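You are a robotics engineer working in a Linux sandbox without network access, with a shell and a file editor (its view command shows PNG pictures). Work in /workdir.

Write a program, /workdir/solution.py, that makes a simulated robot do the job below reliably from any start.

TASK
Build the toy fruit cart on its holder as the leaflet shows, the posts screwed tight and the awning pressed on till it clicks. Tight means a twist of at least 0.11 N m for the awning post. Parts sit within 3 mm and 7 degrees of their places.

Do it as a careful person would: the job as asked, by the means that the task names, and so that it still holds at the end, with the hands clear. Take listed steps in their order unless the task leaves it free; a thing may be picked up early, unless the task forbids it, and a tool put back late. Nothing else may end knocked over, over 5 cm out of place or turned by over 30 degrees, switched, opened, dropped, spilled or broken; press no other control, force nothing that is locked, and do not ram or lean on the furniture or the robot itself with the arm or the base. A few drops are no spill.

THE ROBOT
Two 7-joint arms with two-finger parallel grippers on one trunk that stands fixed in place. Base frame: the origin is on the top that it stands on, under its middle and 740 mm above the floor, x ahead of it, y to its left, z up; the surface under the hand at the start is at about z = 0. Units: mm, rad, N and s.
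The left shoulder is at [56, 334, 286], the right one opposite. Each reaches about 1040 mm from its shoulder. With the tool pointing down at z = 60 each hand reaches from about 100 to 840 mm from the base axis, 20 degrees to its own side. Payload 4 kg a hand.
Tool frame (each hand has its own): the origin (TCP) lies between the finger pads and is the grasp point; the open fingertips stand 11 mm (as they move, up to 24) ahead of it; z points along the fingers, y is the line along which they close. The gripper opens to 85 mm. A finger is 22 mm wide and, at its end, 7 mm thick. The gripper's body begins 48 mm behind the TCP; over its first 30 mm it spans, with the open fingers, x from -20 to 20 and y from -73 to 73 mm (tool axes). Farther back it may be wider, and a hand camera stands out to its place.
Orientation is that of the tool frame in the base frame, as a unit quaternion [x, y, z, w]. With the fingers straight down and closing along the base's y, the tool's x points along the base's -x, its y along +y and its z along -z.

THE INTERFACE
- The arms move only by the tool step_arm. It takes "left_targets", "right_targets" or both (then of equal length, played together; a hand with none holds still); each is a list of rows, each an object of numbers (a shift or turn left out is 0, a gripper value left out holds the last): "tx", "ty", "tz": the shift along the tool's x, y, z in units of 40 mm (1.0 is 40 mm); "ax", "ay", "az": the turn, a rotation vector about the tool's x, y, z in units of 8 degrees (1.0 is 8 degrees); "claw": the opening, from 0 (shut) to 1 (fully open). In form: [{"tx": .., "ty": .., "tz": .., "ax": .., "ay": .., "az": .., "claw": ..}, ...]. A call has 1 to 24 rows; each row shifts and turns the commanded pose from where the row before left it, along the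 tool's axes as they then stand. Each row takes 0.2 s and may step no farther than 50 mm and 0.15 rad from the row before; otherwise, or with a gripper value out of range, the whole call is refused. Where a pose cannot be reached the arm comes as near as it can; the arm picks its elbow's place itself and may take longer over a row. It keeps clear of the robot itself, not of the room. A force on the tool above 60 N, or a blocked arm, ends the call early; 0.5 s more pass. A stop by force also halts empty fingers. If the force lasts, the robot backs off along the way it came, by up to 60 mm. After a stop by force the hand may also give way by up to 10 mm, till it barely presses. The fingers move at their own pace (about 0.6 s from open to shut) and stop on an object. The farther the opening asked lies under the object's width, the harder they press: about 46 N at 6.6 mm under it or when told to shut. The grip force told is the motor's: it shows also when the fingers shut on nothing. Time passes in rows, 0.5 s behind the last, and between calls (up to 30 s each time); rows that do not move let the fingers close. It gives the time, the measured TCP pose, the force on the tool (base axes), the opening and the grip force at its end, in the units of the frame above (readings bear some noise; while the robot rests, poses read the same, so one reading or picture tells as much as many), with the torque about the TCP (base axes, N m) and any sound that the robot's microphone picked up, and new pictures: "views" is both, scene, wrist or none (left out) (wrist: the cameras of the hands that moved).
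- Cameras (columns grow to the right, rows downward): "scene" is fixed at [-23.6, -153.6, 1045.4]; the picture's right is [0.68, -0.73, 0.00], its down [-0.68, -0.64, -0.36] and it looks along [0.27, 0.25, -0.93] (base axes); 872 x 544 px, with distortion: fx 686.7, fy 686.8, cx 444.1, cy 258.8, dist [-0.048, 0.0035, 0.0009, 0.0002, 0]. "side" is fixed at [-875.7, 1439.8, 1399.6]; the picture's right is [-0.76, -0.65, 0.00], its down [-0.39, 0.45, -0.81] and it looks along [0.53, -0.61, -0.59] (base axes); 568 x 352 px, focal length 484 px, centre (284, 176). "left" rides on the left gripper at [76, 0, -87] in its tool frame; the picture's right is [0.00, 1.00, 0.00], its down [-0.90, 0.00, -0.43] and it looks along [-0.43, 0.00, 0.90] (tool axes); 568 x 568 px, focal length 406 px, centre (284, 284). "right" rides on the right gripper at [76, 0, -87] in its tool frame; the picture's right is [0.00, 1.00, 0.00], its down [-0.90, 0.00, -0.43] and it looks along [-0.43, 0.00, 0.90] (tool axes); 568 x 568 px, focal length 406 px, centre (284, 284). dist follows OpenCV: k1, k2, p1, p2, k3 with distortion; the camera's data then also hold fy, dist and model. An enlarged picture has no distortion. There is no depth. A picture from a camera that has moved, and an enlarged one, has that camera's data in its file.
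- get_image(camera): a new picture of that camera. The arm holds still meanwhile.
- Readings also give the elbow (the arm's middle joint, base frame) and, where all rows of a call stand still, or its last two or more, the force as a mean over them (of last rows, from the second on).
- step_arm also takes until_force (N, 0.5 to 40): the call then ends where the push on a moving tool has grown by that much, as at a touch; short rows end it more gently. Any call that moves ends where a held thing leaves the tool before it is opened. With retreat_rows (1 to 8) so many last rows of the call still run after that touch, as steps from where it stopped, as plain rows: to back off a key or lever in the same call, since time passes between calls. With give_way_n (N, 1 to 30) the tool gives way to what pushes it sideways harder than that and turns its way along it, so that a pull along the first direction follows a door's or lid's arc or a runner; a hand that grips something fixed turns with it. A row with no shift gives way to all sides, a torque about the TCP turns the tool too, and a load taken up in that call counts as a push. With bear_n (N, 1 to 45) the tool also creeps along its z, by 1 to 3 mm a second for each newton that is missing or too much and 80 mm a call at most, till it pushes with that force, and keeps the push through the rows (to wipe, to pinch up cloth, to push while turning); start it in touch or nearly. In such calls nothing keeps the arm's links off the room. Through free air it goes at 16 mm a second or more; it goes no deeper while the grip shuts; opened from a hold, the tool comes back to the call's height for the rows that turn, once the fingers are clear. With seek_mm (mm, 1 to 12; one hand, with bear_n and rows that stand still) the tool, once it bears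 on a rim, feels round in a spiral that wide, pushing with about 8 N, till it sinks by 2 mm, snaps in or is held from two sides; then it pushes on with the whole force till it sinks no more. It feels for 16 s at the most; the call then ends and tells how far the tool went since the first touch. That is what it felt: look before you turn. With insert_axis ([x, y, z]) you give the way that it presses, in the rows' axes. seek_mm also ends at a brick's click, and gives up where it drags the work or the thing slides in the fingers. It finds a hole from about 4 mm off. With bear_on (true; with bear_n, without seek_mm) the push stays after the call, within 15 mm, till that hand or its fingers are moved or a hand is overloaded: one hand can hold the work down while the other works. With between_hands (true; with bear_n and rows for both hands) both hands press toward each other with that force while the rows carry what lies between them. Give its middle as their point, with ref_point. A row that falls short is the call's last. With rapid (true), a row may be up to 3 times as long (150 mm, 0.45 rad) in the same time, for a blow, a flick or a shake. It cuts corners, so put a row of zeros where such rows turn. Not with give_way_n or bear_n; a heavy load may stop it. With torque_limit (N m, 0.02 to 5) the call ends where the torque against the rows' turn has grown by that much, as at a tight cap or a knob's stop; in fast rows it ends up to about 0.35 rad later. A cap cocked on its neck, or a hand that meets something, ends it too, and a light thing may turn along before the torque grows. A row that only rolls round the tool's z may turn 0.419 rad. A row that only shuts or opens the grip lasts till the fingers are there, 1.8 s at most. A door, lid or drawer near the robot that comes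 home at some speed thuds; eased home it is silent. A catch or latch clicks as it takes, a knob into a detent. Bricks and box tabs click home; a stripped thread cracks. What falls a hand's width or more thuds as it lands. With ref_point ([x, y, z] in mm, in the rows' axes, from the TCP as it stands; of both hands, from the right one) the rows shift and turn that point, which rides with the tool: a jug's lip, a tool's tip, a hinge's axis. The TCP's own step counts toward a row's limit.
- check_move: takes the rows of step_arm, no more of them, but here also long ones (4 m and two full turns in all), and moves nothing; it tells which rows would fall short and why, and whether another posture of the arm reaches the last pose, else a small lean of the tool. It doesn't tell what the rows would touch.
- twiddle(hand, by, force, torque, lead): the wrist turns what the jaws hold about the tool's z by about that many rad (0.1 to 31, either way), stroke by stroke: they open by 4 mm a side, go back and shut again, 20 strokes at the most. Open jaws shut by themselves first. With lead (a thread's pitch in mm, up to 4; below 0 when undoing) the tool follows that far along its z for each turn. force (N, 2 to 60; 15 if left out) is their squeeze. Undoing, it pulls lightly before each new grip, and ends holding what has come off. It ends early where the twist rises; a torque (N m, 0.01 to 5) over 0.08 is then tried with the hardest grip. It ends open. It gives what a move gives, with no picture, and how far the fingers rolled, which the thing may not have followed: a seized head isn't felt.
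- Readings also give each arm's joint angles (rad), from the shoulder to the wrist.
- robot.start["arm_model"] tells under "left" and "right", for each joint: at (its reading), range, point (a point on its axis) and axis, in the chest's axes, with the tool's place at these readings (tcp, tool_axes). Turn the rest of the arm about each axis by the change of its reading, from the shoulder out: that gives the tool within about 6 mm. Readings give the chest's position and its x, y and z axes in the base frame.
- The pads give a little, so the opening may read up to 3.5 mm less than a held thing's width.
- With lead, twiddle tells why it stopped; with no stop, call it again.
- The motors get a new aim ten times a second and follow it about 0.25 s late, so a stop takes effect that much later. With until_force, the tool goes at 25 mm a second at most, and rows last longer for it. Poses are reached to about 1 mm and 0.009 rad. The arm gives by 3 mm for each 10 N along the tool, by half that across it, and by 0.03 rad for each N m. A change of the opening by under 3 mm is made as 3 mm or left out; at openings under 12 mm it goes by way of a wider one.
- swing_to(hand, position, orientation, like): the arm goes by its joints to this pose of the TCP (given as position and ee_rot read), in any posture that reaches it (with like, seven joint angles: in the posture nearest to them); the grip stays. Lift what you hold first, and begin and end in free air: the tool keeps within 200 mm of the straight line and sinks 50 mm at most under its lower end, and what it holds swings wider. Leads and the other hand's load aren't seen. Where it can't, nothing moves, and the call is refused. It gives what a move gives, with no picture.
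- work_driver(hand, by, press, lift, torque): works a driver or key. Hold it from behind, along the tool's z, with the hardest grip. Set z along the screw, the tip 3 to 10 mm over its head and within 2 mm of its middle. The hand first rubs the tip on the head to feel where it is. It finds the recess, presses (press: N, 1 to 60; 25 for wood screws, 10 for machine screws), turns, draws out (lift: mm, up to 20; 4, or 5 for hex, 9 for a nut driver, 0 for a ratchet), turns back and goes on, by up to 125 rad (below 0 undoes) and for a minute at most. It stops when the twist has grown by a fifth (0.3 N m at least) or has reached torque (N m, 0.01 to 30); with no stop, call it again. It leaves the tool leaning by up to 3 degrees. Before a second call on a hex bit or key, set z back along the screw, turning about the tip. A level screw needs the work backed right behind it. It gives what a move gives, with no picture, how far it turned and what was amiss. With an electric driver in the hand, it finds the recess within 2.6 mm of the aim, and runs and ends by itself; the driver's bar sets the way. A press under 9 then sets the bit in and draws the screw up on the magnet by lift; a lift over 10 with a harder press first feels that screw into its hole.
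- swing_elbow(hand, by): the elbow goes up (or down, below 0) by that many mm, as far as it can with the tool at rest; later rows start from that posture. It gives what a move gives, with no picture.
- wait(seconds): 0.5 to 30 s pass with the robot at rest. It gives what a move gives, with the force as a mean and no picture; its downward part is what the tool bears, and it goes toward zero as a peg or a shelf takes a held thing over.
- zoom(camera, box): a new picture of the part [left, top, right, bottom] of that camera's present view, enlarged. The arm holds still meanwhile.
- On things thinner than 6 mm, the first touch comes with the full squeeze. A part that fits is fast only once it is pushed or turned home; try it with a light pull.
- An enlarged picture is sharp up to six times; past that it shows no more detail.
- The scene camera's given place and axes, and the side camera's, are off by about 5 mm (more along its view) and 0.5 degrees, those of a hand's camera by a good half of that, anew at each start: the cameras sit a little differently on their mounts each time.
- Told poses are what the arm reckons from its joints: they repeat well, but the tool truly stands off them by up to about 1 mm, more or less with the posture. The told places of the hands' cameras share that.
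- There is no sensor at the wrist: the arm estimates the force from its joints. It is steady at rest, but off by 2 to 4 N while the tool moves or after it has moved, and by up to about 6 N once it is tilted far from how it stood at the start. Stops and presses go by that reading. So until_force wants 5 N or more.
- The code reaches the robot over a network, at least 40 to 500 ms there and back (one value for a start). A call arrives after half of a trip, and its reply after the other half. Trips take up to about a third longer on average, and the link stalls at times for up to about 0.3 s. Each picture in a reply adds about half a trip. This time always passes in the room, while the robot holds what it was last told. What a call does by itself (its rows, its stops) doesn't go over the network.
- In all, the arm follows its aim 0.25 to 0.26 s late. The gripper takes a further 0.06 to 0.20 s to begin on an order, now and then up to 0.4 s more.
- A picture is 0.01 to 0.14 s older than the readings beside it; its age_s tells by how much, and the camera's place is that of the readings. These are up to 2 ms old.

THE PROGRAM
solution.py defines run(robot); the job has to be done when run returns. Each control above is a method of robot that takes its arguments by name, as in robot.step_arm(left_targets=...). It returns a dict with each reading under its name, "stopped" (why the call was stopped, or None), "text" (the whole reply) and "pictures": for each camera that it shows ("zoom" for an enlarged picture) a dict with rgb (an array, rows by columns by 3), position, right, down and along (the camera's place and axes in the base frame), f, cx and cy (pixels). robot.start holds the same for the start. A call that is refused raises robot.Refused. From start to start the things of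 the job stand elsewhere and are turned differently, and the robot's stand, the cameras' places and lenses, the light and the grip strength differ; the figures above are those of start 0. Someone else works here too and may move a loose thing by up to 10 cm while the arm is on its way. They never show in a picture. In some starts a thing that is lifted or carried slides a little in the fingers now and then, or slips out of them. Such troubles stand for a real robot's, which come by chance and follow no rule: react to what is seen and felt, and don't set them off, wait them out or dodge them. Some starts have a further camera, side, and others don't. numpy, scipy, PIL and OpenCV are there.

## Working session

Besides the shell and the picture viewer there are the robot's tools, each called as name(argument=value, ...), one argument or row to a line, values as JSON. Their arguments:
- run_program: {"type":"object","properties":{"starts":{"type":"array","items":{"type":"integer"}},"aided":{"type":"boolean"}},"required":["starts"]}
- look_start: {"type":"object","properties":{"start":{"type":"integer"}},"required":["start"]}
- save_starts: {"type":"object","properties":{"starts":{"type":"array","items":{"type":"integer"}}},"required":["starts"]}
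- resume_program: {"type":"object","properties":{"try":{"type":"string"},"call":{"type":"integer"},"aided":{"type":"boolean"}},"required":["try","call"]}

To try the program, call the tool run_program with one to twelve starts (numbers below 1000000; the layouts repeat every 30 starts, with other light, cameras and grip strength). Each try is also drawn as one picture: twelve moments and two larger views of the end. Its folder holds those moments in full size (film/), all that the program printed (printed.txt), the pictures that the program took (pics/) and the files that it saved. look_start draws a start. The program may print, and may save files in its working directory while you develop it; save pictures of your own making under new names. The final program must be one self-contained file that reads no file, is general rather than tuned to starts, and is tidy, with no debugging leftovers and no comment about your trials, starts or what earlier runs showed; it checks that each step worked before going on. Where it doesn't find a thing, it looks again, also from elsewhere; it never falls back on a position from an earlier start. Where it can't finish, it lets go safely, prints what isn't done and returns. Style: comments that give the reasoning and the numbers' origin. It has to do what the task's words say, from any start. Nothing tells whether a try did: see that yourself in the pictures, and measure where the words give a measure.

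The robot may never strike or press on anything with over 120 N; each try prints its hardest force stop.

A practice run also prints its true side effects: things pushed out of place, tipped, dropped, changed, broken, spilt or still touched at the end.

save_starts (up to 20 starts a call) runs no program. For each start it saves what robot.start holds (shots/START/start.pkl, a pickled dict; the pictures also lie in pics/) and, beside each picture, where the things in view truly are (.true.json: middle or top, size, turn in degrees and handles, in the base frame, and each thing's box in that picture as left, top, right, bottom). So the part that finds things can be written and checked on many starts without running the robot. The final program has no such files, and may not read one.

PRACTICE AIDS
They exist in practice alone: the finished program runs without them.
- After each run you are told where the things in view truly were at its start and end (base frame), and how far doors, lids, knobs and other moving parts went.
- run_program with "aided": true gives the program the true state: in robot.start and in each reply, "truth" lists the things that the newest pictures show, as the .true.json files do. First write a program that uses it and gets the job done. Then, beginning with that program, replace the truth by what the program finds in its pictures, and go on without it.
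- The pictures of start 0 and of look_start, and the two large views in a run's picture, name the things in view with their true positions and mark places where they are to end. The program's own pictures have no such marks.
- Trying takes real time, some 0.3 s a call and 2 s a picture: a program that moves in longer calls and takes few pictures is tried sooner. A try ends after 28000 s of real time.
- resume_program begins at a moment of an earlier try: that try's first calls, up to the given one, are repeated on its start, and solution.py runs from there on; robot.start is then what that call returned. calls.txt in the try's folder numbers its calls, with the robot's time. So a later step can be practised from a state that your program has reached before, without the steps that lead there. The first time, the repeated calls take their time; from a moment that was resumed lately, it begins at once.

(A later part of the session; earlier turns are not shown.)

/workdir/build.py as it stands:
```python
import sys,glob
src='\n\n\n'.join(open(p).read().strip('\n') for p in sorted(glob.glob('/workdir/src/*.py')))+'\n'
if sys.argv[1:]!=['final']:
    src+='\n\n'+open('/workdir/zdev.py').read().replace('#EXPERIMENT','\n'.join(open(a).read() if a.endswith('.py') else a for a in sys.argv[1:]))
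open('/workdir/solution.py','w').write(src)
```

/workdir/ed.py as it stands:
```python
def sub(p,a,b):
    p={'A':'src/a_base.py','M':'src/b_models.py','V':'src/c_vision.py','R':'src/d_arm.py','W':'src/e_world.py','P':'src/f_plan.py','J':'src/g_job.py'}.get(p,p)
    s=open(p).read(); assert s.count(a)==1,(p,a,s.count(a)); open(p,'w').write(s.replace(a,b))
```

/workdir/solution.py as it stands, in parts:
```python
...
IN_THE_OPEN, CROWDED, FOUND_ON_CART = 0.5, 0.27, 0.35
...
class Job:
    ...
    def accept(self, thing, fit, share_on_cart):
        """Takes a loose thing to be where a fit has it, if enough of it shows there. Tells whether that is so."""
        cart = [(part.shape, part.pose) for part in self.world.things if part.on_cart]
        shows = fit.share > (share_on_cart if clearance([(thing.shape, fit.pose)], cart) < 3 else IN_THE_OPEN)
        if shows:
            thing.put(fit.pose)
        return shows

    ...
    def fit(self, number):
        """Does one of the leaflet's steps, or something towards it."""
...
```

```bash
cd /workdir && md5sum final_v4.py && diff -r src_v4 src | grep -c '^[<>]'; ls runs/073_start354; sed -n '/^== fit 6/,$p' runs/073_start354/log.txt | awk '!/swung/ || /share 0.[4-9]/' | cut -c1-175 | head -60
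```

```text
c818bb7d7d4f9aec8a98697b41d7218a  final_v4.py
45
calls.txt
film.png
log.txt
printed.txt
rec.pkl
snaps.pkl
solution.py
== fit 6
== take post[333.4 -387.0 -0.0 y-9.5 t0.0] right lean0 pitch0 flip180 ((0, 0, 84), 12, 0, 16) o30
#32 step_arm left n24  t=535 [320.9 190.1 380.1 y134.7 t0.3] w20.3 F[-0.9 -1.4 -2. ] M[ 0.27 -0.29 -0.11]  
#33 step_arm left n1  t=536 [320.9 189.7 380.0 y134.8 t0.3] w20.3 F[-0.9 -1.4 -2. ] M[ 0.26 -0.3  -0.1 ]  
#34 swing_to left n0  t=539 [489.1 238.8 791.1 y168.2 t59.8] w20.3 F[-0.2  2.7  0.4] M[-0.01  0.06 -0.62]  
#35 swing_to right n0  t=543 [320.0 -190.0 380.0 y-90.0 t0.1] w13.6 F[ 1.1 -1.5  0.5] M[0.36 0.21 0.01]  
#36 step_arm right n24 {'views': 'wrist'} t=549 [332.9 -387.6 158.3 y170.4 t0.2] w29.7 F[-1.2 -1.8  0.2] M[ 0.39 -0.14  0.07]  
   sight post [336.3 -388.1 0.7 y-8.6 t0.1] d[ 2.85 -1.22  0.73  0.08 -0.08  0.86] share 1.00 score 96.33 fit13
#37 step_arm right n1  t=550 [337.3 -388.4 145.0 y170.4 t0.2] w29.7 F[-0.5 -0.1  2.4] M[-0.02  0.02  0.02]  
#38 step_arm right n13 {'until_force': 10} t=554 [337.1 -388.0 97.6 y170.4 t0.2] w29.7 F[0.3 0.1 2.2] M[0.07 0.07 0.25]  
#39 step_arm right n1  t=555 [337.1 -388.0 97.7 y170.4 t0.1] w15.7 F[0.5 0.3 2.6] M[0.01 0.09 0.24]  
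#40 step_arm right n5  t=557 [337.2 -388.0 115.3 y170.4 t0.2] w15.7 F[ 1.4 -0.2 -1.4] M[ 0.14  0.27 -0.16]  
== aim post right lean0 pitch0 flip180 ((0, 0, 84), 12, 0, 16) o30
#41 step_arm right n19 {'views': 'wrist'} t=562 [307.2 -51.2 173.5 y89.4 t0.4] w15.7 F[ 0.9 -0.3 -1.2] M[ 0.15  0.2  -0.11]  
   see_load post [306.9 -51.3 76.4 y-90.5 t0.2] d[ 0.69  0.27  0.16  0.21 -0.1   0.01] share 0.42 score 34.46 fit14
   swung post [306.9 -50.1 73.3 y-90.5 t1.9] d[ 2.92  0.2   3.28  0.1  -2.15  0.05] share 0.54 score 35.33 fit15
   see_cart guide [345.3 29.5 16.6 y-90.1 t0.2] d[ 1.28 -0.49  0.57 -0.   -0.21 -0.03] share 0.75 score 156.79 fit16
#42 step_arm right n4  t=564 [344.8 -50.7 174.9 y89.8 t0.2] w15.7 F[-1.6 -0.6  0.9] M[ 0.11 -0.22  0.01]  
#43 step_arm right n4 {'until_force': 12, 'views': 'wrist'} t=565 [344.4 -50.5 161.9 y89.8 t0.2] w15.7 F[0.2 0.5 1.2] M[0.03 0.07 0.15]  
   see_load post [344.9 -50.6 64.7 y-89.9 t0.5] d[ 0.12 -0.14  0.04  0.02  0.07 -0.13] share 0.52 score 39.44 fit17
   swung post [344.9 -50.5 64.4 y-90.0 t0.5] d[-0.15 -0.11  0.34  0.04  0.16 -0.03] share 0.57 score 39.35 fit18
#44 step_arm right n2  t=567 [345.1 -50.3 158.1 y89.8 t0.5] w15.7 F[-0.9 -1.4  0.8] M[ 0.27 -0.1   0.11]  
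== insert post  
#45 step_arm right n2  t=568 [347.3 -49.4 157.2 y89.4 t0.3] w15.7 F[-0.9 -0.7  1.3] M[ 0.17 -0.14  0.11]  
#46 step_arm right n11 {'until_force': 6} t=570 [347.1 -49.7 151.6 y89.2 t0.3] w15.7 F[ 1.1 -0.6  1.9] M[0.21 0.11 0.  ] stopped in row 7 (right hand): TOUCH 
#47 step_arm right n8 {'until_force': 6} t=572 [347.0 -49.9 145.0 y89.7 t0.6] w15.7 F[-1.  -0.1  2.5] M[ 0.17 -0.15  0.04] stopped in row 6 (right hand): TOUCH 
#48 get_image right n0 {'camera': 'right'}
   see_load post [346.0 -52.8 48.0 y-90.2 t2.0] d[ 0.1   0.11 -0.15 -0.29  1.67  0.13] share 0.42 score 32.66 fit19
   swung post [346.0 -54.5 48.0 y-90.0 t3.5] d[-1.25  0.03 -0.03 -0.25  3.19 -0.06] share 0.49 score 42.51 fit20
   swung post [345.0 -27.8 43.9 y-90.1 t11.1] d[-7.09  0.49  5.4  -0.65  0.57 -0.2 ] share 0.44 score 15.42 fit21
   swung post [346.0 -54.4 47.7 y-90.0 t3.7] d[ 2.16  0.02  0.54 -0.26 -8.67 -0.02] share 0.49 score 41.43 fit26
   tipped guide [343.6 29.0 15.7 y-89.2 t1.5] d[ 0.45 -1.05 -1.82  0.04  1.5   0.94] share 0.16 score 29.09 fit31
   tipped guide [344.9 28.7 18.2 y-90.4 t5.6] d[ 0.61 -0.66 -1.93  0.07  1.56 -0.37] share 0.35 score 41.13 fit32
   tipped guide [345.0 28.3 20.3 y-90.6 t8.8] d[ 0.75 -0.64 -1.85  0.01  0.78 -0.54] share 0.48 score 65.59 fit33
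   tipped guide [345.1 28.6 22.6 y-90.7 t10.4] d[ 0.28 -0.57 -0.66  0.   -1.59 -0.64] share 0.42 score 70.81 fit34
   TIPPED True
   insert -> False
#49 step_arm right n7  t=576 [347.2 -49.4 163.2 y89.7 t0.3] w15.7 F[ 0.6 -0.5 -1.1] M[ 0.17  0.03 -0.17]  
== aim post right lean0 pitch0 flip180 ((0, 0, 84), 12, 0, 16) o30
#50 step_arm right n5 {'views': 'wrist'} t=578 [379.9 -51.6 174.3 y89.7 t3.3] w15.7 F[-0.5 -0.9  0.1] M[ 0.06 -0.13  0.01]  
   see_load post [380.4 -50.0 77.3 y-90.1 t0.5] d[-0.09 -0.1  -0.06 -0.01  0.12  0.07] share 0.67 score 48.31 fit35
   swung post [380.4 -50.2 77.8 y-90.0 t0.5] d[ 0.3  -0.1  -0.58 -0.01 -0.04 -0.02] share 0.68 score 49.64 fit36
   see_cart guide [344.6 28.6 16.3 y-89.6 t0.1] d[ 0.69 -1.38  0.33  0.07  0.02  0.44] share 0.70 score 135.25 fit37
#51 step_arm right n3  t=580 [345.3 -52.2 173.9 y90.2 t3.6] w15.7 F[ 0.6 -0.4 -0.4] M[0.25 0.17 0.09]  
#52 step_arm right n4 {'until_force': 12, 'views': 'wrist'} t=581 [345.5 -53.1 161.3 y90.2 t3.7] w15.7 F[-1.2 -0.8 -0.4] M[ 0.22 -0.08  0.1 ]  
   see_load post [344.8 -50.8 64.3 y-89.4 t0.5] d[ 0.01  0.14  0.02 -0.   -0.08 -0.13] share 0.60 score 38.30 fit38
   swung post [344.7 -50.7 64.0 y-89.4 t0.5] d[-0.2   0.15  0.31 -0.01 -0.   -0.04] share 0.60 score 38.68 fit39
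#53 step_arm right n2  t=582 [345.4 -52.5 157.4 y89.7 t3.1] w15.7 F[ 0.1 -0.9  1.9] M[0.08 0.08 0.18]  
== insert post  
#54 step_arm right n1  t=584 [346.1 -53.6 157.1 y89.7 t3.1] w15.7 F[0.7 0.4 0.9] M[-0.1   0.16  0.08]  
#55 step_arm right n11 {'until_force': 6} t=585 [347.3 -53.2 152.7 y89.7 t3.3] w15.7 F[-0.3 -0.7  2.1] M[ 0.28 -0.14 -0.14] stopped in row 6 (right hand): TOUCH 
#56 step_arm right n8 {'until_force': 6} t=587 [345.6 -54.5 145.1 y90.2 t2.8] w15.7 F[ 0.1 -1.8  3.3] M[0.05 0.22 0.01] stopped in row 6 (right hand): TOUCH 
#57 get_image right n0 {'camera': 'right'}
   see_load post [344.9 -56.0 48.1 y-89.3 t1.8] d[ 0.35 -0.23 -0.04 -0.04  1.37 -0.1 ] share 0.57 score 44.81 fit40
   swung post [344.9 -54.6 44.8 y-89.5 t0.5] d[ 1.04 -0.21  3.25 -0.04 -0.01  0.02] share 0.74 score 44.94 fit41
   tipped guide [345.8 27.8 14.8 y-91.0 t0.8] d[ 0.76  0.24 -2.04  0.1   0.74 -1.38] share 0.31 score 33.95 fit42
   tipped guide [345.5 28.5 20.0 y-90.9 t8.2] d[-0.23  0.06 -1.54  0.09  4.16 -1.23] share 0.59 score 62.36 fit43
   tipped guide [345.6 28.5 20.1 y-90.9 t8.5] d[-0.29  0.11 -1.59  0.08  0.39 -1.31] share 0.57 score 69.22 fit44
   tipped guide [345.3 28.7 22.6 y-90.8 t10.2] d[-0.66 -0.03 -0.15 -0.03 -1.88 -1.15] share 0.51 score 73.36 fit45
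   TIPPED True
```

```bash
cd /workdir && grep -A3 "^== take post\[345" runs/072_start383/log.txt | grep "take\|sight" | cut -c1-150; grep -n "failures" src/*.py
```

```text
== take post[345.9 70.3 55.4 y92.7 t89.9] left lean40 pitch90 flip180 ((0, 0, 35), 4, 0, 16) o30
== take post[345.8 70.3 55.5 y-87.1 t90.0] left lean40 pitch90 flip180 ((0, 0, 35), 4, 0, 16) o30
   sight post [345.8 70.0 56.0 y-95.3 t89.2] d[-0.18 -0.29 -0.14  0.7  -0.07 -0.27] share 0.26 score 28.29 fit23
== take post[345.6 70.4 54.9 y92.9 t89.9] left lean-40 pitch90 flip0 ((0, 0, 60), 4, 0, 16) o30
src/e_world.py:24:        self.failures = []      # the holds that came to nothing where it now lies
src/f_plan.py:167:            if angles is not None and all(old[:4] != hold[:4] for old in thing.failures):
src/f_plan.py:169:                for old in thing.failures:
src/g_job.py:187:            thing.failures = []
src/g_job.py:263:        thing.failures.append(hold)
src/g_job.py:273:            thing.failures.pop()
src/g_job.py:299:        arm.held, thing.failures = None, []
```

```bash
cd /workdir && python3 - <<'E'
from ed import sub
sub('J','''        if fits and self.accept(thing, max(fits, key=lambda fit: fit.score), FOUND_ON_CART):
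            thing.failures = []
''','''        before = thing.middle
        if fits:
            self.accept(thing, max(fits, key=lambda fit: fit.score), FOUND_ON_CART)
        if norm(thing.middle - before) > 10:
            thing.failures = []
''')
E
python3 build.py final && cp solution.py final_v5.py && md5sum solution.py && awk 'length>120' solution.py | head -3; python3 -c "import solution" && diff final_v4.py solution.py | grep '^>' | cut -c1-125
```

```text
b1e3352496588bc6acea388bf8046ba2  solution.py
> ROCKED = (2.5, 2.5, 1, 0.4, 3, 2)
> # the fingers or on the cart, where shade and glare spoil many edges. A wrong pose gets about 0.15 by chance,
> # and the best of a search's many guesses 0.25; so a little more is asked of what is found on the cart.
> IN_THE_OPEN, CROWDED, FOUND_ON_CART = 0.5, 0.27, 0.35
>     def accept(self, thing, fit, share_on_cart):
>         """Takes a loose thing to be where a fit has it, if enough of it shows there. Tells whether that is so."""
>         cart = [(part.shape, part.pose) for part in self.world.things if part.on_cart]
>         shows = fit.share > (share_on_cart if clearance([(thing.shape, fit.pose)], cart) < 3 else IN_THE_OPEN)
>         if shows:
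>             thing.put(fit.pose)
>         return shows
> 
>         return self.accept(thing, fit, CROWDED)
>         before = thing.middle
>         if fits:
>             self.accept(thing, max(fits, key=lambda fit: fit.score), FOUND_ON_CART)
>         if norm(thing.middle - before) > 10:
>     def tipped(self, step, view):
>         """Is the cart's end pushed down at the step's place?
> 
>         The cart rocks over the outer edge of the holder's block, by up to 12 degrees, before a push is felt.
>         That lets a post that has caught on its stud come down as far as one that has gone over it."""
>         end = np.sign(step.place[0, 3])
>         edge = self.cart @ shift(36.8 * end)
>         others = self.world.seen(*[thing for thing in self.world.things if thing.name in step.guides])
>         fits = [measure(guide_shape(step.guides), edge @ turn(y=end * angle) @ inv(edge) @ self.cart, [view], others,
>                         ROCKED, (4, 2, 1), edge) for angle in (0, 4, 8, 12)]
>         return any(tilt(fit.pose) > 3 and fit.score > 1.2 * fits[0].score for fit in fits)
> 
>     def went_along(self, step, goal, slack):
>         view = self.arm.view()
>         self.see_load(view)
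>         return off[2] < slack + 1.5 and norm(off[3:5]) < 4 and not (step.name == "post" and self.tipped(step, view))
>         if short and self.went_along(step, lifted(aim, short - 2.5), slack):
>         return self.went_along(step, goal, slack)
```

run_program(
  starts=[393,394,395,396,397,398,399,400,401,402,403,404],
  aided=false,
)

```text
start 393: the program ran to its end; ended at 1071 s after 306 calls; force stops 0; side effects: none; picture: runs/074_start393/film.png
truly, at the start (base frame, mm): cart chassis middle [307.0, 242.0, 21.0], turned -88.0 degrees; wheel set middle [459.0, 249.0, 26.0], turned -93.0 degrees; wheel set middle [420.0, 373.0, 25.0], turned 105.0 degrees; pull handle middle [243.0, 55.0, 8.0], turned 83.0 degrees; cart deck middle [459.0, -172.0, 5.0], turned -87.0 degrees; purple fruit punnet middle [316.0, -492.0, 15.0], turned 80.0 degrees; orange fruit punnet middle [183.0, -236.0, 15.0], turned -147.0 degrees; green fruit punnet middle [263.0, -373.0, 15.0], turned 12.0 degrees; fruit sign middle [382.0, 153.0, 25.0], turned -83.0 degrees; awning post middle [360.0, -329.0, 55.0], turned -70.0 degrees; awning post middle [433.0, -448.0, 55.0], turned -103.0 degrees; striped awning middle [597.0, -376.0, 18.0], turned -13.0 degrees; leaflet middle [618.0, 39.0, 133.0], turned -91.0 degrees; sign rest middle [382.0, 153.0, 7.0], turned -83.0 degrees; wheel rest middle [458.0, 213.0, 15.0], turned -93.0 degrees; taped carton middle [650.0, 420.0, 55.0], turned -88.0 degrees
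truly, at the end (base frame, mm): cart chassis middle [345.0, -70.0, 37.0], turned -89.0 degrees; wheel set middle [345.0, -120.0, 30.0], turned -90.0 degrees; wheel set middle [345.0, -20.0, 30.0], turned -90.0 degrees; pull handle middle [344.0, 43.0, 28.0], turned -90.0 degrees; cart deck middle [346.0, -70.0, 42.0], turned -89.0 degrees; purple fruit punnet middle [345.0, -26.0, 57.0], turned 91.0 degrees; orange fruit punnet middle [346.0, -70.0, 57.0], turned 90.0 degrees; green fruit punnet middle [347.0, -114.0, 57.0], turned -89.0 degrees; fruit sign middle [346.0, -70.0, 170.0], turned -90.0 degrees; awning post middle [346.0, -150.0, 97.0], turned 25.0 degrees; awning post middle [345.0, 10.0, 97.0], turned -5.0 degrees; striped awning middle [345.0, -70.0, 145.0], turned 91.0 degrees
The cart is built.

start 394: the program ran to its end; ended at 1219 s after 354 calls; force stops 0; side effects: none; picture: runs/074_start394/film.png
truly, at the start (base frame, mm): cart chassis middle [237.0, 315.0, 21.0], turned 109.0 degrees; wheel set middle [421.0, 339.0, 26.0], turned -86.0 degrees; wheel set middle [363.0, 141.0, 27.0], turned -15.0 degrees; pull handle middle [251.0, 166.0, 8.0], turned -160.0 degrees; cart deck middle [456.0, 25.0, 5.0], turned -87.0 degrees; purple fruit punnet middle [525.0, -414.0, 15.0], turned -91.0 degrees; orange fruit punnet middle [219.0, -236.0, 15.0], turned -9.0 degrees; green fruit punnet middle [270.0, -67.0, 15.0], turned -79.0 degrees; fruit sign middle [450.0, 177.0, 25.0], turned -87.0 degrees; awning post middle [453.0, -288.0, 55.0], turned -112.0 degrees; awning post middle [362.0, -335.0, 55.0], turned -101.0 degrees; striped awning middle [594.0, -220.0, 18.0], turned -22.0 degrees; leaflet middle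 [614.0, 170.0, 133.0], turned -91.0 degrees; sign rest middle [450.0, 177.0, 7.0], turned -87.0 degrees; wheel rest middle [424.0, 303.0, 15.0], turned -86.0 degrees; taped carton middle [650.0, 520.0, 55.0], turned -88.0 degrees
truly, at the end (base frame, mm): cart chassis middle [345.0, 30.0, 37.0], turned -90.0 degrees; wheel set middle [345.0, -19.0, 30.0], turned -90.0 degrees; wheel set middle [344.0, 80.0, 30.0], turned 90.0 degrees; pull handle middle [345.0, 143.0, 28.0], turned -91.0 degrees; cart deck middle [345.0, 31.0, 42.0], turned 90.0 degrees; purple fruit punnet middle [344.0, 75.0, 57.0], turned -90.0 degrees; orange fruit punnet middle [344.0, 31.0, 57.0], turned -90.0 degrees; green fruit punnet middle [345.0, -14.0, 57.0], turned -90.0 degrees; fruit sign middle [345.0, 30.0, 170.0], turned -89.0 degrees; awning post middle [344.0, 110.0, 97.0], turned 155.0 degrees; awning post middle [345.0, -50.0, 97.0], turned -9.0 degrees; striped awning middle [345.0, 30.0, 145.0], turned -90.0 degrees
The cart is built.

start 395: the program ran to its end; ended at 1114 s after 304 calls; force stops 0; side effects: none; picture: runs/074_start395/film.png
truly, at the start (base frame, mm): cart chassis middle [245.0, 260.0, 21.0], turned 135.0 degrees; wheel set middle [460.0, 423.0, 25.0], turned -111.0 degrees; wheel set middle [297.0, 59.0, 25.0], turned 61.0 degrees; pull handle middle [119.0, 130.0, 8.0], turned -176.0 degrees; cart deck middle [401.0, -123.0, 5.0], turned -95.0 degrees; purple fruit punnet middle [188.0, -391.0, 15.0], turned 10.0 degrees; orange fruit punnet middle [48.0, -158.0, 15.0], turned 71.0 degrees; green fruit punnet middle [209.0, -222.0, 15.0], turned -28.0 degrees; fruit sign middle [413.0, 115.0, 25.0], turned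 -97.0 degrees; awning post middle [430.0, -363.0, 55.0], turned -79.0 degrees; awning post middle [344.0, -447.0, 55.0], turned -54.0 degrees; striped awning middle [582.0, -229.0, 18.0], turned -77.0 degrees; leaflet middle [569.0, 120.0, 133.0], turned -90.0 degrees; sign rest middle [413.0, 115.0, 7.0], turned -97.0 degrees; wheel rest middle [375.0, 280.0, 15.0], turned -90.0 degrees
truly, at the end (base frame, mm): cart chassis middle [295.0, -20.0, 37.0], turned -89.0 degrees; wheel set middle [295.0, -70.0, 30.0], turned -88.0 degrees; wheel set middle [295.0, 30.0, 30.0], turned -89.0 degrees; pull handle middle [293.0, 93.0, 28.0], turned -91.0 degrees; cart deck middle [295.0, -19.0, 42.0], turned 91.0 degrees; purple fruit punnet middle [294.0, 24.0, 57.0], turned 91.0 degrees; orange fruit punnet middle [295.0, -20.0, 57.0], turned -89.0 degrees; green fruit punnet middle [295.0, -64.0, 57.0], turned -89.0 degrees; fruit sign middle [295.0, -20.0, 170.0], turned -89.0 degrees; awning post middle [294.0, 60.0, 97.0], turned 19.0 degrees; awning post middle [296.0, -100.0, 97.0], turned -138.0 degrees; striped awning middle [295.0, -20.0, 145.0], turned 91.0 degrees
The cart is built.

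start 396: the program ran to its end; ended at 1213 s after 373 calls; force stops 0; side effects: none; picture: runs/074_start396/film.png
truly, at the start (base frame, mm): cart chassis middle [306.0, 215.0, 21.0], turned -89.0 degrees; wheel set middle [435.0, 379.0, 25.0], turned 63.0 degrees; wheel set middle [76.0, 169.0, 25.0], turned -92.0 degrees; pull handle middle [95.0, -3.0, 8.0], turned 104.0 degrees; cart deck middle [437.0, -133.0, 5.0], turned -92.0 degrees; purple fruit punnet middle [178.0, -172.0, 15.0], turned 36.0 degrees; orange fruit punnet middle [216.0, -323.0, 15.0], turned 170.0 degrees; green fruit punnet middle [514.0, -245.0, 15.0], turned -97.0 degrees; fruit sign middle [450.0, 34.0, 25.0], turned -77.0 degrees; awning post middle [366.0, -264.0, 55.0], turned -65.0 degrees; awning post middle [358.0, -401.0, 55.0], turned -115.0 degrees; striped awning middle [590.0, -362.0, 18.0], turned -160.0 degrees; sign rest middle [450.0, 34.0, 7.0], turned -77.0 degrees; leaflet middle [612.0, 73.0, 133.0], turned -90.0 degrees; wheel rest middle [437.0, 238.0, 15.0], turned -66.0 degrees
truly, at the end (base frame, mm): cart chassis middle [345.0, -70.0, 37.0], turned -90.0 degrees; wheel set middle [345.0, -20.0, 30.0], turned -90.0 degrees; wheel set middle [344.0, -120.0, 30.0], turned -91.0 degrees; pull handle middle [345.0, 43.0, 28.0], turned -91.0 degrees; cart deck middle [345.0, -71.0, 42.0], turned -90.0 degrees; purple fruit punnet middle [345.0, -27.0, 57.0], turned -90.0 degrees; orange fruit punnet middle [345.0, -71.0, 57.0], turned 90.0 degrees; green fruit punnet middle [345.0, -114.0, 57.0], turned -90.0 degrees; fruit sign middle [345.0, -70.0, 170.0], turned -91.0 degrees; awning post middle [345.0, 10.0, 97.0], turned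 -147.0 degrees; awning post middle [344.0, -150.0, 97.0], turned -54.0 degrees; striped awning middle [345.0, -70.0, 145.0], turned 90.0 degrees
Trouble: the deck slipped out of the fingers
Trouble: the fingers slid to a narrower part of the orange
Trouble: the awning slipped out of the fingers
The cart is built.

start 397: the program ran to its end; ended at 1251 s after 386 calls; force stops 0; side effects: none; picture: runs/074_start397/film.png
truly, at the start (base frame, mm): cart chassis middle [292.0, 271.0, 21.0], turned -89.0 degrees; wheel set middle [422.0, 505.0, 25.0], turned 4.0 degrees; wheel set middle [412.0, 282.0, 26.0], turned -81.0 degrees; pull handle middle [167.0, 255.0, 8.0], turned 109.0 degrees; cart deck middle [430.0, -15.0, 5.0], turned -95.0 degrees; purple fruit punnet middle [215.0, -308.0, 15.0], turned 56.0 degrees; orange fruit punnet middle [203.0, 22.0, 15.0], turned -158.0 degrees; green fruit punnet middle [171.0, -146.0, 15.0], turned 8.0 degrees; fruit sign middle [444.0, 172.0, 25.0], turned -77.0 degrees; awning post middle [361.0, -169.0, 55.0], turned -110.0 degrees; awning post middle [294.0, -330.0, 55.0], turned -56.0 degrees; striped awning middle [586.0, -272.0, 18.0], turned 47.0 degrees; wheel rest middle [407.0, 317.0, 15.0], turned -81.0 degrees; taped carton middle [650.0, 520.0, 55.0], turned -88.0 degrees; leaflet middle [614.0, 155.0, 133.0], turned -89.0 degrees; sign rest middle [444.0, 172.0, 7.0], turned -77.0 degrees
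truly, at the end (base frame, mm): cart chassis middle [345.0, 30.0, 37.0], turned -90.0 degrees; wheel set middle [346.0, 81.0, 30.0], turned -89.0 degrees; wheel set middle [346.0, -20.0, 30.0], turned -90.0 degrees; pull handle middle [345.0, 144.0, 28.0], turned -91.0 degrees; cart deck middle [345.0, 31.0, 42.0], turned 90.0 degrees; purple fruit punnet middle [346.0, 75.0, 57.0], turned 90.0 degrees; orange fruit punnet middle [345.0, 31.0, 57.0], turned -90.0 degrees; green fruit punnet middle [346.0, -13.0, 57.0], turned 90.0 degrees; fruit sign middle [345.0, 30.0, 170.0], turned -90.0 degrees; awning post middle [345.0, 110.0, 97.0], turned 139.0 degrees; awning post middle [345.0, -50.0, 97.0], turned -81.0 degrees; striped awning middle [345.0, 30.0, 145.0], turned -90.0 degrees
Trouble: the chassis slipped out of the fingers
Trouble: the orange slipped out of the fingers
Trouble: the orange slipped out of the fingers
The cart is built.

start 398: the program ran to its end; ended at 1031 s after 311 calls; force stops 0; side effects: none; picture: runs/074_start398/film.png
truly, at the start (base frame, mm): cart chassis middle [264.0, 219.0, 21.0], turned 89.0 degrees; wheel set middle [243.0, 468.0, 25.0], turned -9.0 degrees; wheel set middle [74.0, 185.0, 25.0], turned 2.0 degrees; pull handle middle [123.0, -57.0, 8.0], turned 52.0 degrees; cart deck middle [404.0, -1.0, 5.0], turned -95.0 degrees; purple fruit punnet middle [363.0, -197.0, 15.0], turned 69.0 degrees; orange fruit punnet middle [114.0, 40.0, 15.0], turned 74.0 degrees; green fruit punnet middle [72.0, -153.0, 15.0], turned -68.0 degrees; fruit sign middle [368.0, 159.0, 25.0], turned -67.0 degrees; awning post middle [433.0, -248.0, 55.0], turned -106.0 degrees; awning post middle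 [309.0, -431.0, 55.0], turned -93.0 degrees; striped awning middle [532.0, -271.0, 18.0], turned -103.0 degrees; leaflet middle [566.0, 114.0, 133.0], turned -88.0 degrees; sign rest middle [368.0, 159.0, 7.0], turned -67.0 degrees; wheel rest middle [375.0, 280.0, 15.0], turned -90.0 degrees; taped carton middle [600.0, 470.0, 55.0], turned -88.0 degrees
truly, at the end (base frame, mm): cart chassis middle [295.0, -20.0, 37.0], turned -90.0 degrees; wheel set middle [295.0, -70.0, 30.0], turned 91.0 degrees; wheel set middle [294.0, 30.0, 30.0], turned -89.0 degrees; pull handle middle [294.0, 93.0, 28.0], turned -91.0 degrees; cart deck middle [295.0, -20.0, 42.0], turned -89.0 degrees; purple fruit punnet middle [294.0, 24.0, 57.0], turned -89.0 degrees; orange fruit punnet middle [296.0, -20.0, 57.0], turned 91.0 degrees; green fruit punnet middle [296.0, -64.0, 57.0], turned 91.0 degrees; fruit sign middle [295.0, -20.0, 170.0], turned -90.0 degrees; awning post middle [295.0, -100.0, 97.0], turned -22.0 degrees; awning post middle [294.0, 60.0, 97.0], turned 151.0 degrees; striped awning middle [295.0, -20.0, 145.0], turned 90.0 degrees
The cart is built.

start 399: the program ran to its end; ended at 1181 s after 336 calls; force stops 0; side effects: none; picture: runs/074_start399/film.png
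truly, at the start (base frame, mm): cart chassis middle [327.0, 304.0, 21.0], turned 98.0 degrees; wheel set middle [198.0, 121.0, 25.0], turned 33.0 degrees; wheel set middle [64.0, 124.0, 25.0], turned 104.0 degrees; pull handle middle [219.0, 297.0, 8.0], turned 171.0 degrees; cart deck middle [455.0, 19.0, 5.0], turned -94.0 degrees; purple fruit punnet middle [183.0, -334.0, 15.0], turned -116.0 degrees; orange fruit punnet middle [237.0, -32.0, 15.0], turned -33.0 degrees; green fruit punnet middle [131.0, -80.0, 15.0], turned 56.0 degrees; fruit sign middle [450.0, 169.0, 25.0], turned -76.0 degrees; awning post middle [378.0, -251.0, 55.0], turned -106.0 degrees; awning post middle [341.0, -302.0, 55.0], turned -51.0 degrees; striped awning middle [592.0, -212.0, 18.0], turned 111.0 degrees; leaflet middle [619.0, 170.0, 133.0], turned -90.0 degrees; wheel rest middle [425.0, 330.0, 15.0], turned -90.0 degrees; sign rest middle [450.0, 169.0, 7.0], turned -76.0 degrees
truly, at the end (base frame, mm): cart chassis middle [345.0, 31.0, 37.0], turned -90.0 degrees; wheel set middle [345.0, 81.0, 30.0], turned -90.0 degrees; wheel set middle [345.0, -20.0, 30.0], turned 90.0 degrees; pull handle middle [345.0, 144.0, 28.0], turned -90.0 degrees; cart deck middle [345.0, 31.0, 42.0], turned 90.0 degrees; purple fruit punnet middle [345.0, 75.0, 57.0], turned 90.0 degrees; orange fruit punnet middle [345.0, 31.0, 57.0], turned 90.0 degrees; green fruit punnet middle [345.0, -13.0, 57.0], turned 90.0 degrees; fruit sign middle [345.0, 30.0, 170.0], turned -90.0 degrees; awning post middle [345.0, 111.0, 97.0], turned 170.0 degrees; awning post middle [345.0, -49.0, 97.0], turned -19.0 degrees; striped awning middle [345.0, 31.0, 145.0], turned -90.0 degrees
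Trouble: the post slipped out of the fingers
Trouble: the awning slipped out of the fingers
The cart is built.

start 400: the program ran to its end; ended at 1212 s after 337 calls; force stops 0; side effects: none; picture: runs/074_start400/film.png
truly, at the start (base frame, mm): cart chassis middle [243.0, 457.0, 21.0], turned 138.0 degrees; wheel set middle [398.0, 560.0, 25.0], turned 51.0 degrees; wheel set middle [262.0, 242.0, 25.0], turned 134.0 degrees; pull handle middle [208.0, -30.0, 8.0], turned 77.0 degrees; cart deck middle [396.0, 43.0, 5.0], turned -79.0 degrees; purple fruit punnet middle [174.0, 107.0, 15.0], turned -22.0 degrees; orange fruit punnet middle [201.0, -245.0, 15.0], turned -81.0 degrees; green fruit punnet middle [495.0, -84.0, 15.0], turned 17.0 degrees; fruit sign middle [406.0, 247.0, 25.0], turned -57.0 degrees; awning post middle [284.0, -193.0, 55.0], turned -76.0 degrees; awning post middle [469.0, -216.0, 55.0], turned -120.0 degrees; striped awning middle [518.0, -354.0, 18.0], turned -122.0 degrees; leaflet middle [565.0, 208.0, 133.0], turned -91.0 degrees; sign rest middle [406.0, 247.0, 7.0], turned -57.0 degrees; wheel rest middle [375.0, 380.0, 15.0], turned -90.0 degrees
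truly, at the end (base frame, mm): cart chassis middle [295.0, 81.0, 37.0], turned -90.0 degrees; wheel set middle [295.0, 131.0, 30.0], turned -90.0 degrees; wheel set middle [295.0, 30.0, 30.0], turned 90.0 degrees; pull handle middle [293.0, 194.0, 28.0], turned -88.0 degrees; cart deck middle [294.0, 80.0, 42.0], turned -90.0 degrees; purple fruit punnet middle [295.0, 125.0, 57.0], turned 90.0 degrees; orange fruit punnet middle [295.0, 80.0, 57.0], turned -90.0 degrees; green fruit punnet middle [295.0, 36.0, 57.0], turned 91.0 degrees; fruit sign middle [295.0, 81.0, 170.0], turned -90.0 degrees; awning post middle [295.0, 161.0, 97.0], turned -168.0 degrees; awning post middle [295.0, 1.0, 97.0], turned -27.0 degrees; striped awning middle [295.0, 81.0, 145.0], turned 90.0 degrees
Trouble: the post slipped out of the fingers
The cart is built.

start 401: the program ran to its end; ended at 908 s after 265 calls; force stops 0; side effects: none; picture: runs/074_start401/film.png
truly, at the start (base frame, mm): cart chassis middle [325.0, 308.0, 21.0], turned -99.0 degrees; wheel set middle [181.0, 360.0, 25.0], turned -127.0 degrees; wheel set middle [455.0, 301.0, 26.0], turned -76.0 degrees; pull handle middle [187.0, 13.0, 8.0], turned -28.0 degrees; cart deck middle [465.0, 10.0, 5.0], turned -92.0 degrees; purple fruit punnet middle [570.0, -137.0, 15.0], turned -116.0 degrees; orange fruit punnet middle [399.0, -216.0, 15.0], turned 155.0 degrees; green fruit punnet middle [290.0, -129.0, 15.0], turned -58.0 degrees; fruit sign middle [458.0, 217.0, 25.0], turned -86.0 degrees; awning post middle [304.0, -229.0, 55.0], turned -83.0 degrees; awning post middle [416.0, -280.0, 55.0], turned -57.0 degrees; striped awning middle [560.0, -339.0, 18.0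], turned -24.0 degrees; leaflet middle [617.0, 155.0, 133.0], turned -90.0 degrees; sign rest middle [458.0, 217.0, 7.0], turned -86.0 degrees; wheel rest middle [446.0, 336.0, 15.0], turned -76.0 degrees
truly, at the end (base frame, mm): cart chassis middle [345.0, 30.0, 37.0], turned -90.0 degrees; wheel set middle [344.0, -20.0, 30.0], turned 90.0 degrees; wheel set middle [346.0, 80.0, 30.0], turned 90.0 degrees; pull handle middle [345.0, 144.0, 28.0], turned -90.0 degrees; cart deck middle [344.0, 31.0, 42.0], turned 90.0 degrees; purple fruit punnet middle [344.0, 75.0, 57.0], turned 90.0 degrees; orange fruit punnet middle [344.0, 31.0, 57.0], turned -90.0 degrees; green fruit punnet middle [345.0, -13.0, 57.0], turned -90.0 degrees; fruit sign middle [345.0, 31.0, 170.0], turned 90.0 degrees; awning post middle [345.0, -50.0, 97.0], turned 9.0 degrees; awning post middle [345.0, 110.0, 97.0], turned -141.0 degrees; striped awning middle [345.0, 30.0, 145.0], turned 90.0 degrees
The cart is built.

start 402: the program ran to its end; ended at 1504 s after 409 calls; force stops 0; side effects: none; picture: runs/074_start402/film.png
truly, at the start (base frame, mm): cart chassis middle [210.0, 18.0, 21.0], turned -83.0 degrees; wheel set middle [499.0, 487.0, 25.0], turned 87.0 degrees; wheel set middle [277.0, 362.0, 25.0], turned -136.0 degrees; pull handle middle [239.0, 211.0, 8.0], turned 83.0 degrees; cart deck middle [423.0, 3.0, 5.0], turned -87.0 degrees; purple fruit punnet middle [170.0, -134.0, 15.0], turned -40.0 degrees; orange fruit punnet middle [319.0, -231.0, 15.0], turned 58.0 degrees; green fruit punnet middle [407.0, -235.0, 15.0], turned 176.0 degrees; fruit sign middle [375.0, 215.0, 25.0], turned -100.0 degrees; awning post middle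 [449.0, -296.0, 55.0], turned -120.0 degrees; awning post middle [456.0, -237.0, 55.0], turned -86.0 degrees; striped awning middle [609.0, -260.0, 18.0], turned 112.0 degrees; leaflet middle [619.0, 170.0, 133.0], turned -90.0 degrees; sign rest middle [375.0, 215.0, 7.0], turned -100.0 degrees; wheel rest middle [425.0, 330.0, 15.0], turned -90.0 degrees
truly, at the end (base frame, mm): cart chassis middle [345.0, 30.0, 37.0], turned -90.0 degrees; wheel set middle [344.0, 80.0, 30.0], turned -90.0 degrees; wheel set middle [346.0, -19.0, 30.0], turned -90.0 degrees; pull handle middle [345.0, 144.0, 28.0], turned -90.0 degrees; cart deck middle [345.0, 30.0, 42.0], turned 90.0 degrees; purple fruit punnet middle [345.0, 75.0, 57.0], turned 90.0 degrees; orange fruit punnet middle [346.0, 31.0, 57.0], turned 90.0 degrees; green fruit punnet middle [345.0, -14.0, 57.0], turned -90.0 degrees; fruit sign middle [346.0, 30.0, 170.0], turned 90.0 degrees; awning post middle [345.0, 110.0, 97.0], turned -124.0 degrees; awning post middle [346.0, -50.0, 97.0], turned -49.0 degrees; striped awning middle [345.0, 30.0, 145.0], turned -90.0 degrees
Trouble: the post slipped out of the fingers
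Trouble: the post slipped out of the fingers
Trouble: the post slipped out of the fingers
The cart is built.

start 403: the program ran to its end; ended at 1045 s after 305 calls; force stops 0; side effects: none; picture: runs/074_start403/film.png
truly, at the start (base frame, mm): cart chassis middle [182.0, 312.0, 21.0], turned -96.0 degrees; wheel set middle [-22.0, 208.0, 25.0], turned -160.0 degrees; wheel set middle [242.0, 66.0, 25.0], turned -70.0 degrees; pull handle middle [154.0, -59.0, 8.0], turned 5.0 degrees; cart deck middle [332.0, 17.0, 5.0], turned -92.0 degrees; purple fruit punnet middle [194.0, -139.0, 15.0], turned 80.0 degrees; orange fruit punnet middle [163.0, -366.0, 15.0], turned 122.0 degrees; green fruit punnet middle [242.0, -307.0, 15.0], turned -138.0 degrees; fruit sign middle [364.0, 197.0, 25.0], turned -84.0 degrees; awning post middle [278.0, -196.0, 55.0], turned -53.0 degrees; awning post middle [340.0, -374.0, 55.0], turned -73.0 degrees; striped awning middle [448.0, -239.0, 18.0], turned -172.0 degrees; leaflet middle [515.0, 153.0, 133.0], turned -92.0 degrees; sign rest middle [364.0, 197.0, 7.0], turned -84.0 degrees
truly, at the end (base frame, mm): cart chassis middle [245.0, 30.0, 37.0], turned -90.0 degrees; wheel set middle [245.0, 80.0, 30.0], turned 90.0 degrees; wheel set middle [244.0, -19.0, 30.0], turned -90.0 degrees; pull handle middle [244.0, 144.0, 28.0], turned -90.0 degrees; cart deck middle [244.0, 31.0, 42.0], turned -90.0 degrees; purple fruit punnet middle [244.0, 75.0, 57.0], turned -90.0 degrees; orange fruit punnet middle [245.0, 31.0, 57.0], turned -90.0 degrees; green fruit punnet middle [245.0, -14.0, 57.0], turned 90.0 degrees; fruit sign middle [245.0, 31.0, 170.0], turned -90.0 degrees;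 awning post middle [245.0, -50.0, 97.0], turned 19.0 degrees; awning post middle [245.0, 110.0, 97.0], turned 19.0 degrees; striped awning middle [245.0, 30.0, 145.0], turned -90.0 degrees
The cart is built.

start 404: the program ran to its end; ended at 962 s after 281 calls; force stops 0; side effects: none; picture: runs/074_start404/film.png
truly, at the start (base frame, mm): cart chassis middle [311.0, 297.0, 21.0], turned -95.0 degrees; wheel set middle [332.0, 98.0, 27.0], turned -91.0 degrees; wheel set middle [426.0, 334.0, 26.0], turned -95.0 degrees; pull handle middle [184.0, 278.0, 8.0], turned -15.0 degrees; cart deck middle [445.0, 12.0, 5.0], turned -98.0 degrees; purple fruit punnet middle [282.0, -26.0, 15.0], turned -139.0 degrees; orange fruit punnet middle [524.0, -302.0, 15.0], turned -112.0 degrees; green fruit punnet middle [244.0, -266.0, 15.0], turned 180.0 degrees; fruit sign middle [424.0, 205.0, 25.0], turned -69.0 degrees; awning post middle [414.0, -299.0, 55.0], turned -100.0 degrees; awning post middle [339.0, -211.0, 55.0], turned -108.0 degrees; striped awning middle [537.0, -198.0, 18.0], turned 174.0 degrees; leaflet middle [619.0, 170.0, 133.0], turned -90.0 degrees; sign rest middle [424.0, 205.0, 7.0], turned -69.0 degrees; wheel rest middle [429.0, 370.0, 15.0], turned -95.0 degrees
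truly, at the end (base frame, mm): cart chassis middle [345.0, 31.0, 37.0], turned -90.0 degrees; wheel set middle [345.0, -19.0, 30.0], turned -90.0 degrees; wheel set middle [344.0, 80.0, 30.0], turned 90.0 degrees; pull handle middle [344.0, 144.0, 28.0], turned -89.0 degrees; cart deck middle [345.0, 31.0, 42.0], turned -90.0 degrees; purple fruit punnet middle [344.0, 75.0, 57.0], turned 90.0 degrees; orange fruit punnet middle [344.0, 32.0, 57.0], turned 90.0 degrees; green fruit punnet middle [345.0, -13.0, 57.0], turned -90.0 degrees; fruit sign middle [345.0, 31.0, 170.0], turned 90.0 degrees; awning post middle [345.0, -49.0, 97.0], turned -4.0 degrees; awning post middle [345.0, 111.0, 97.0], turned 164.0 degrees; striped awning middle [345.0, 31.0, 145.0], turned 90.0 degrees
The cart is built.
```

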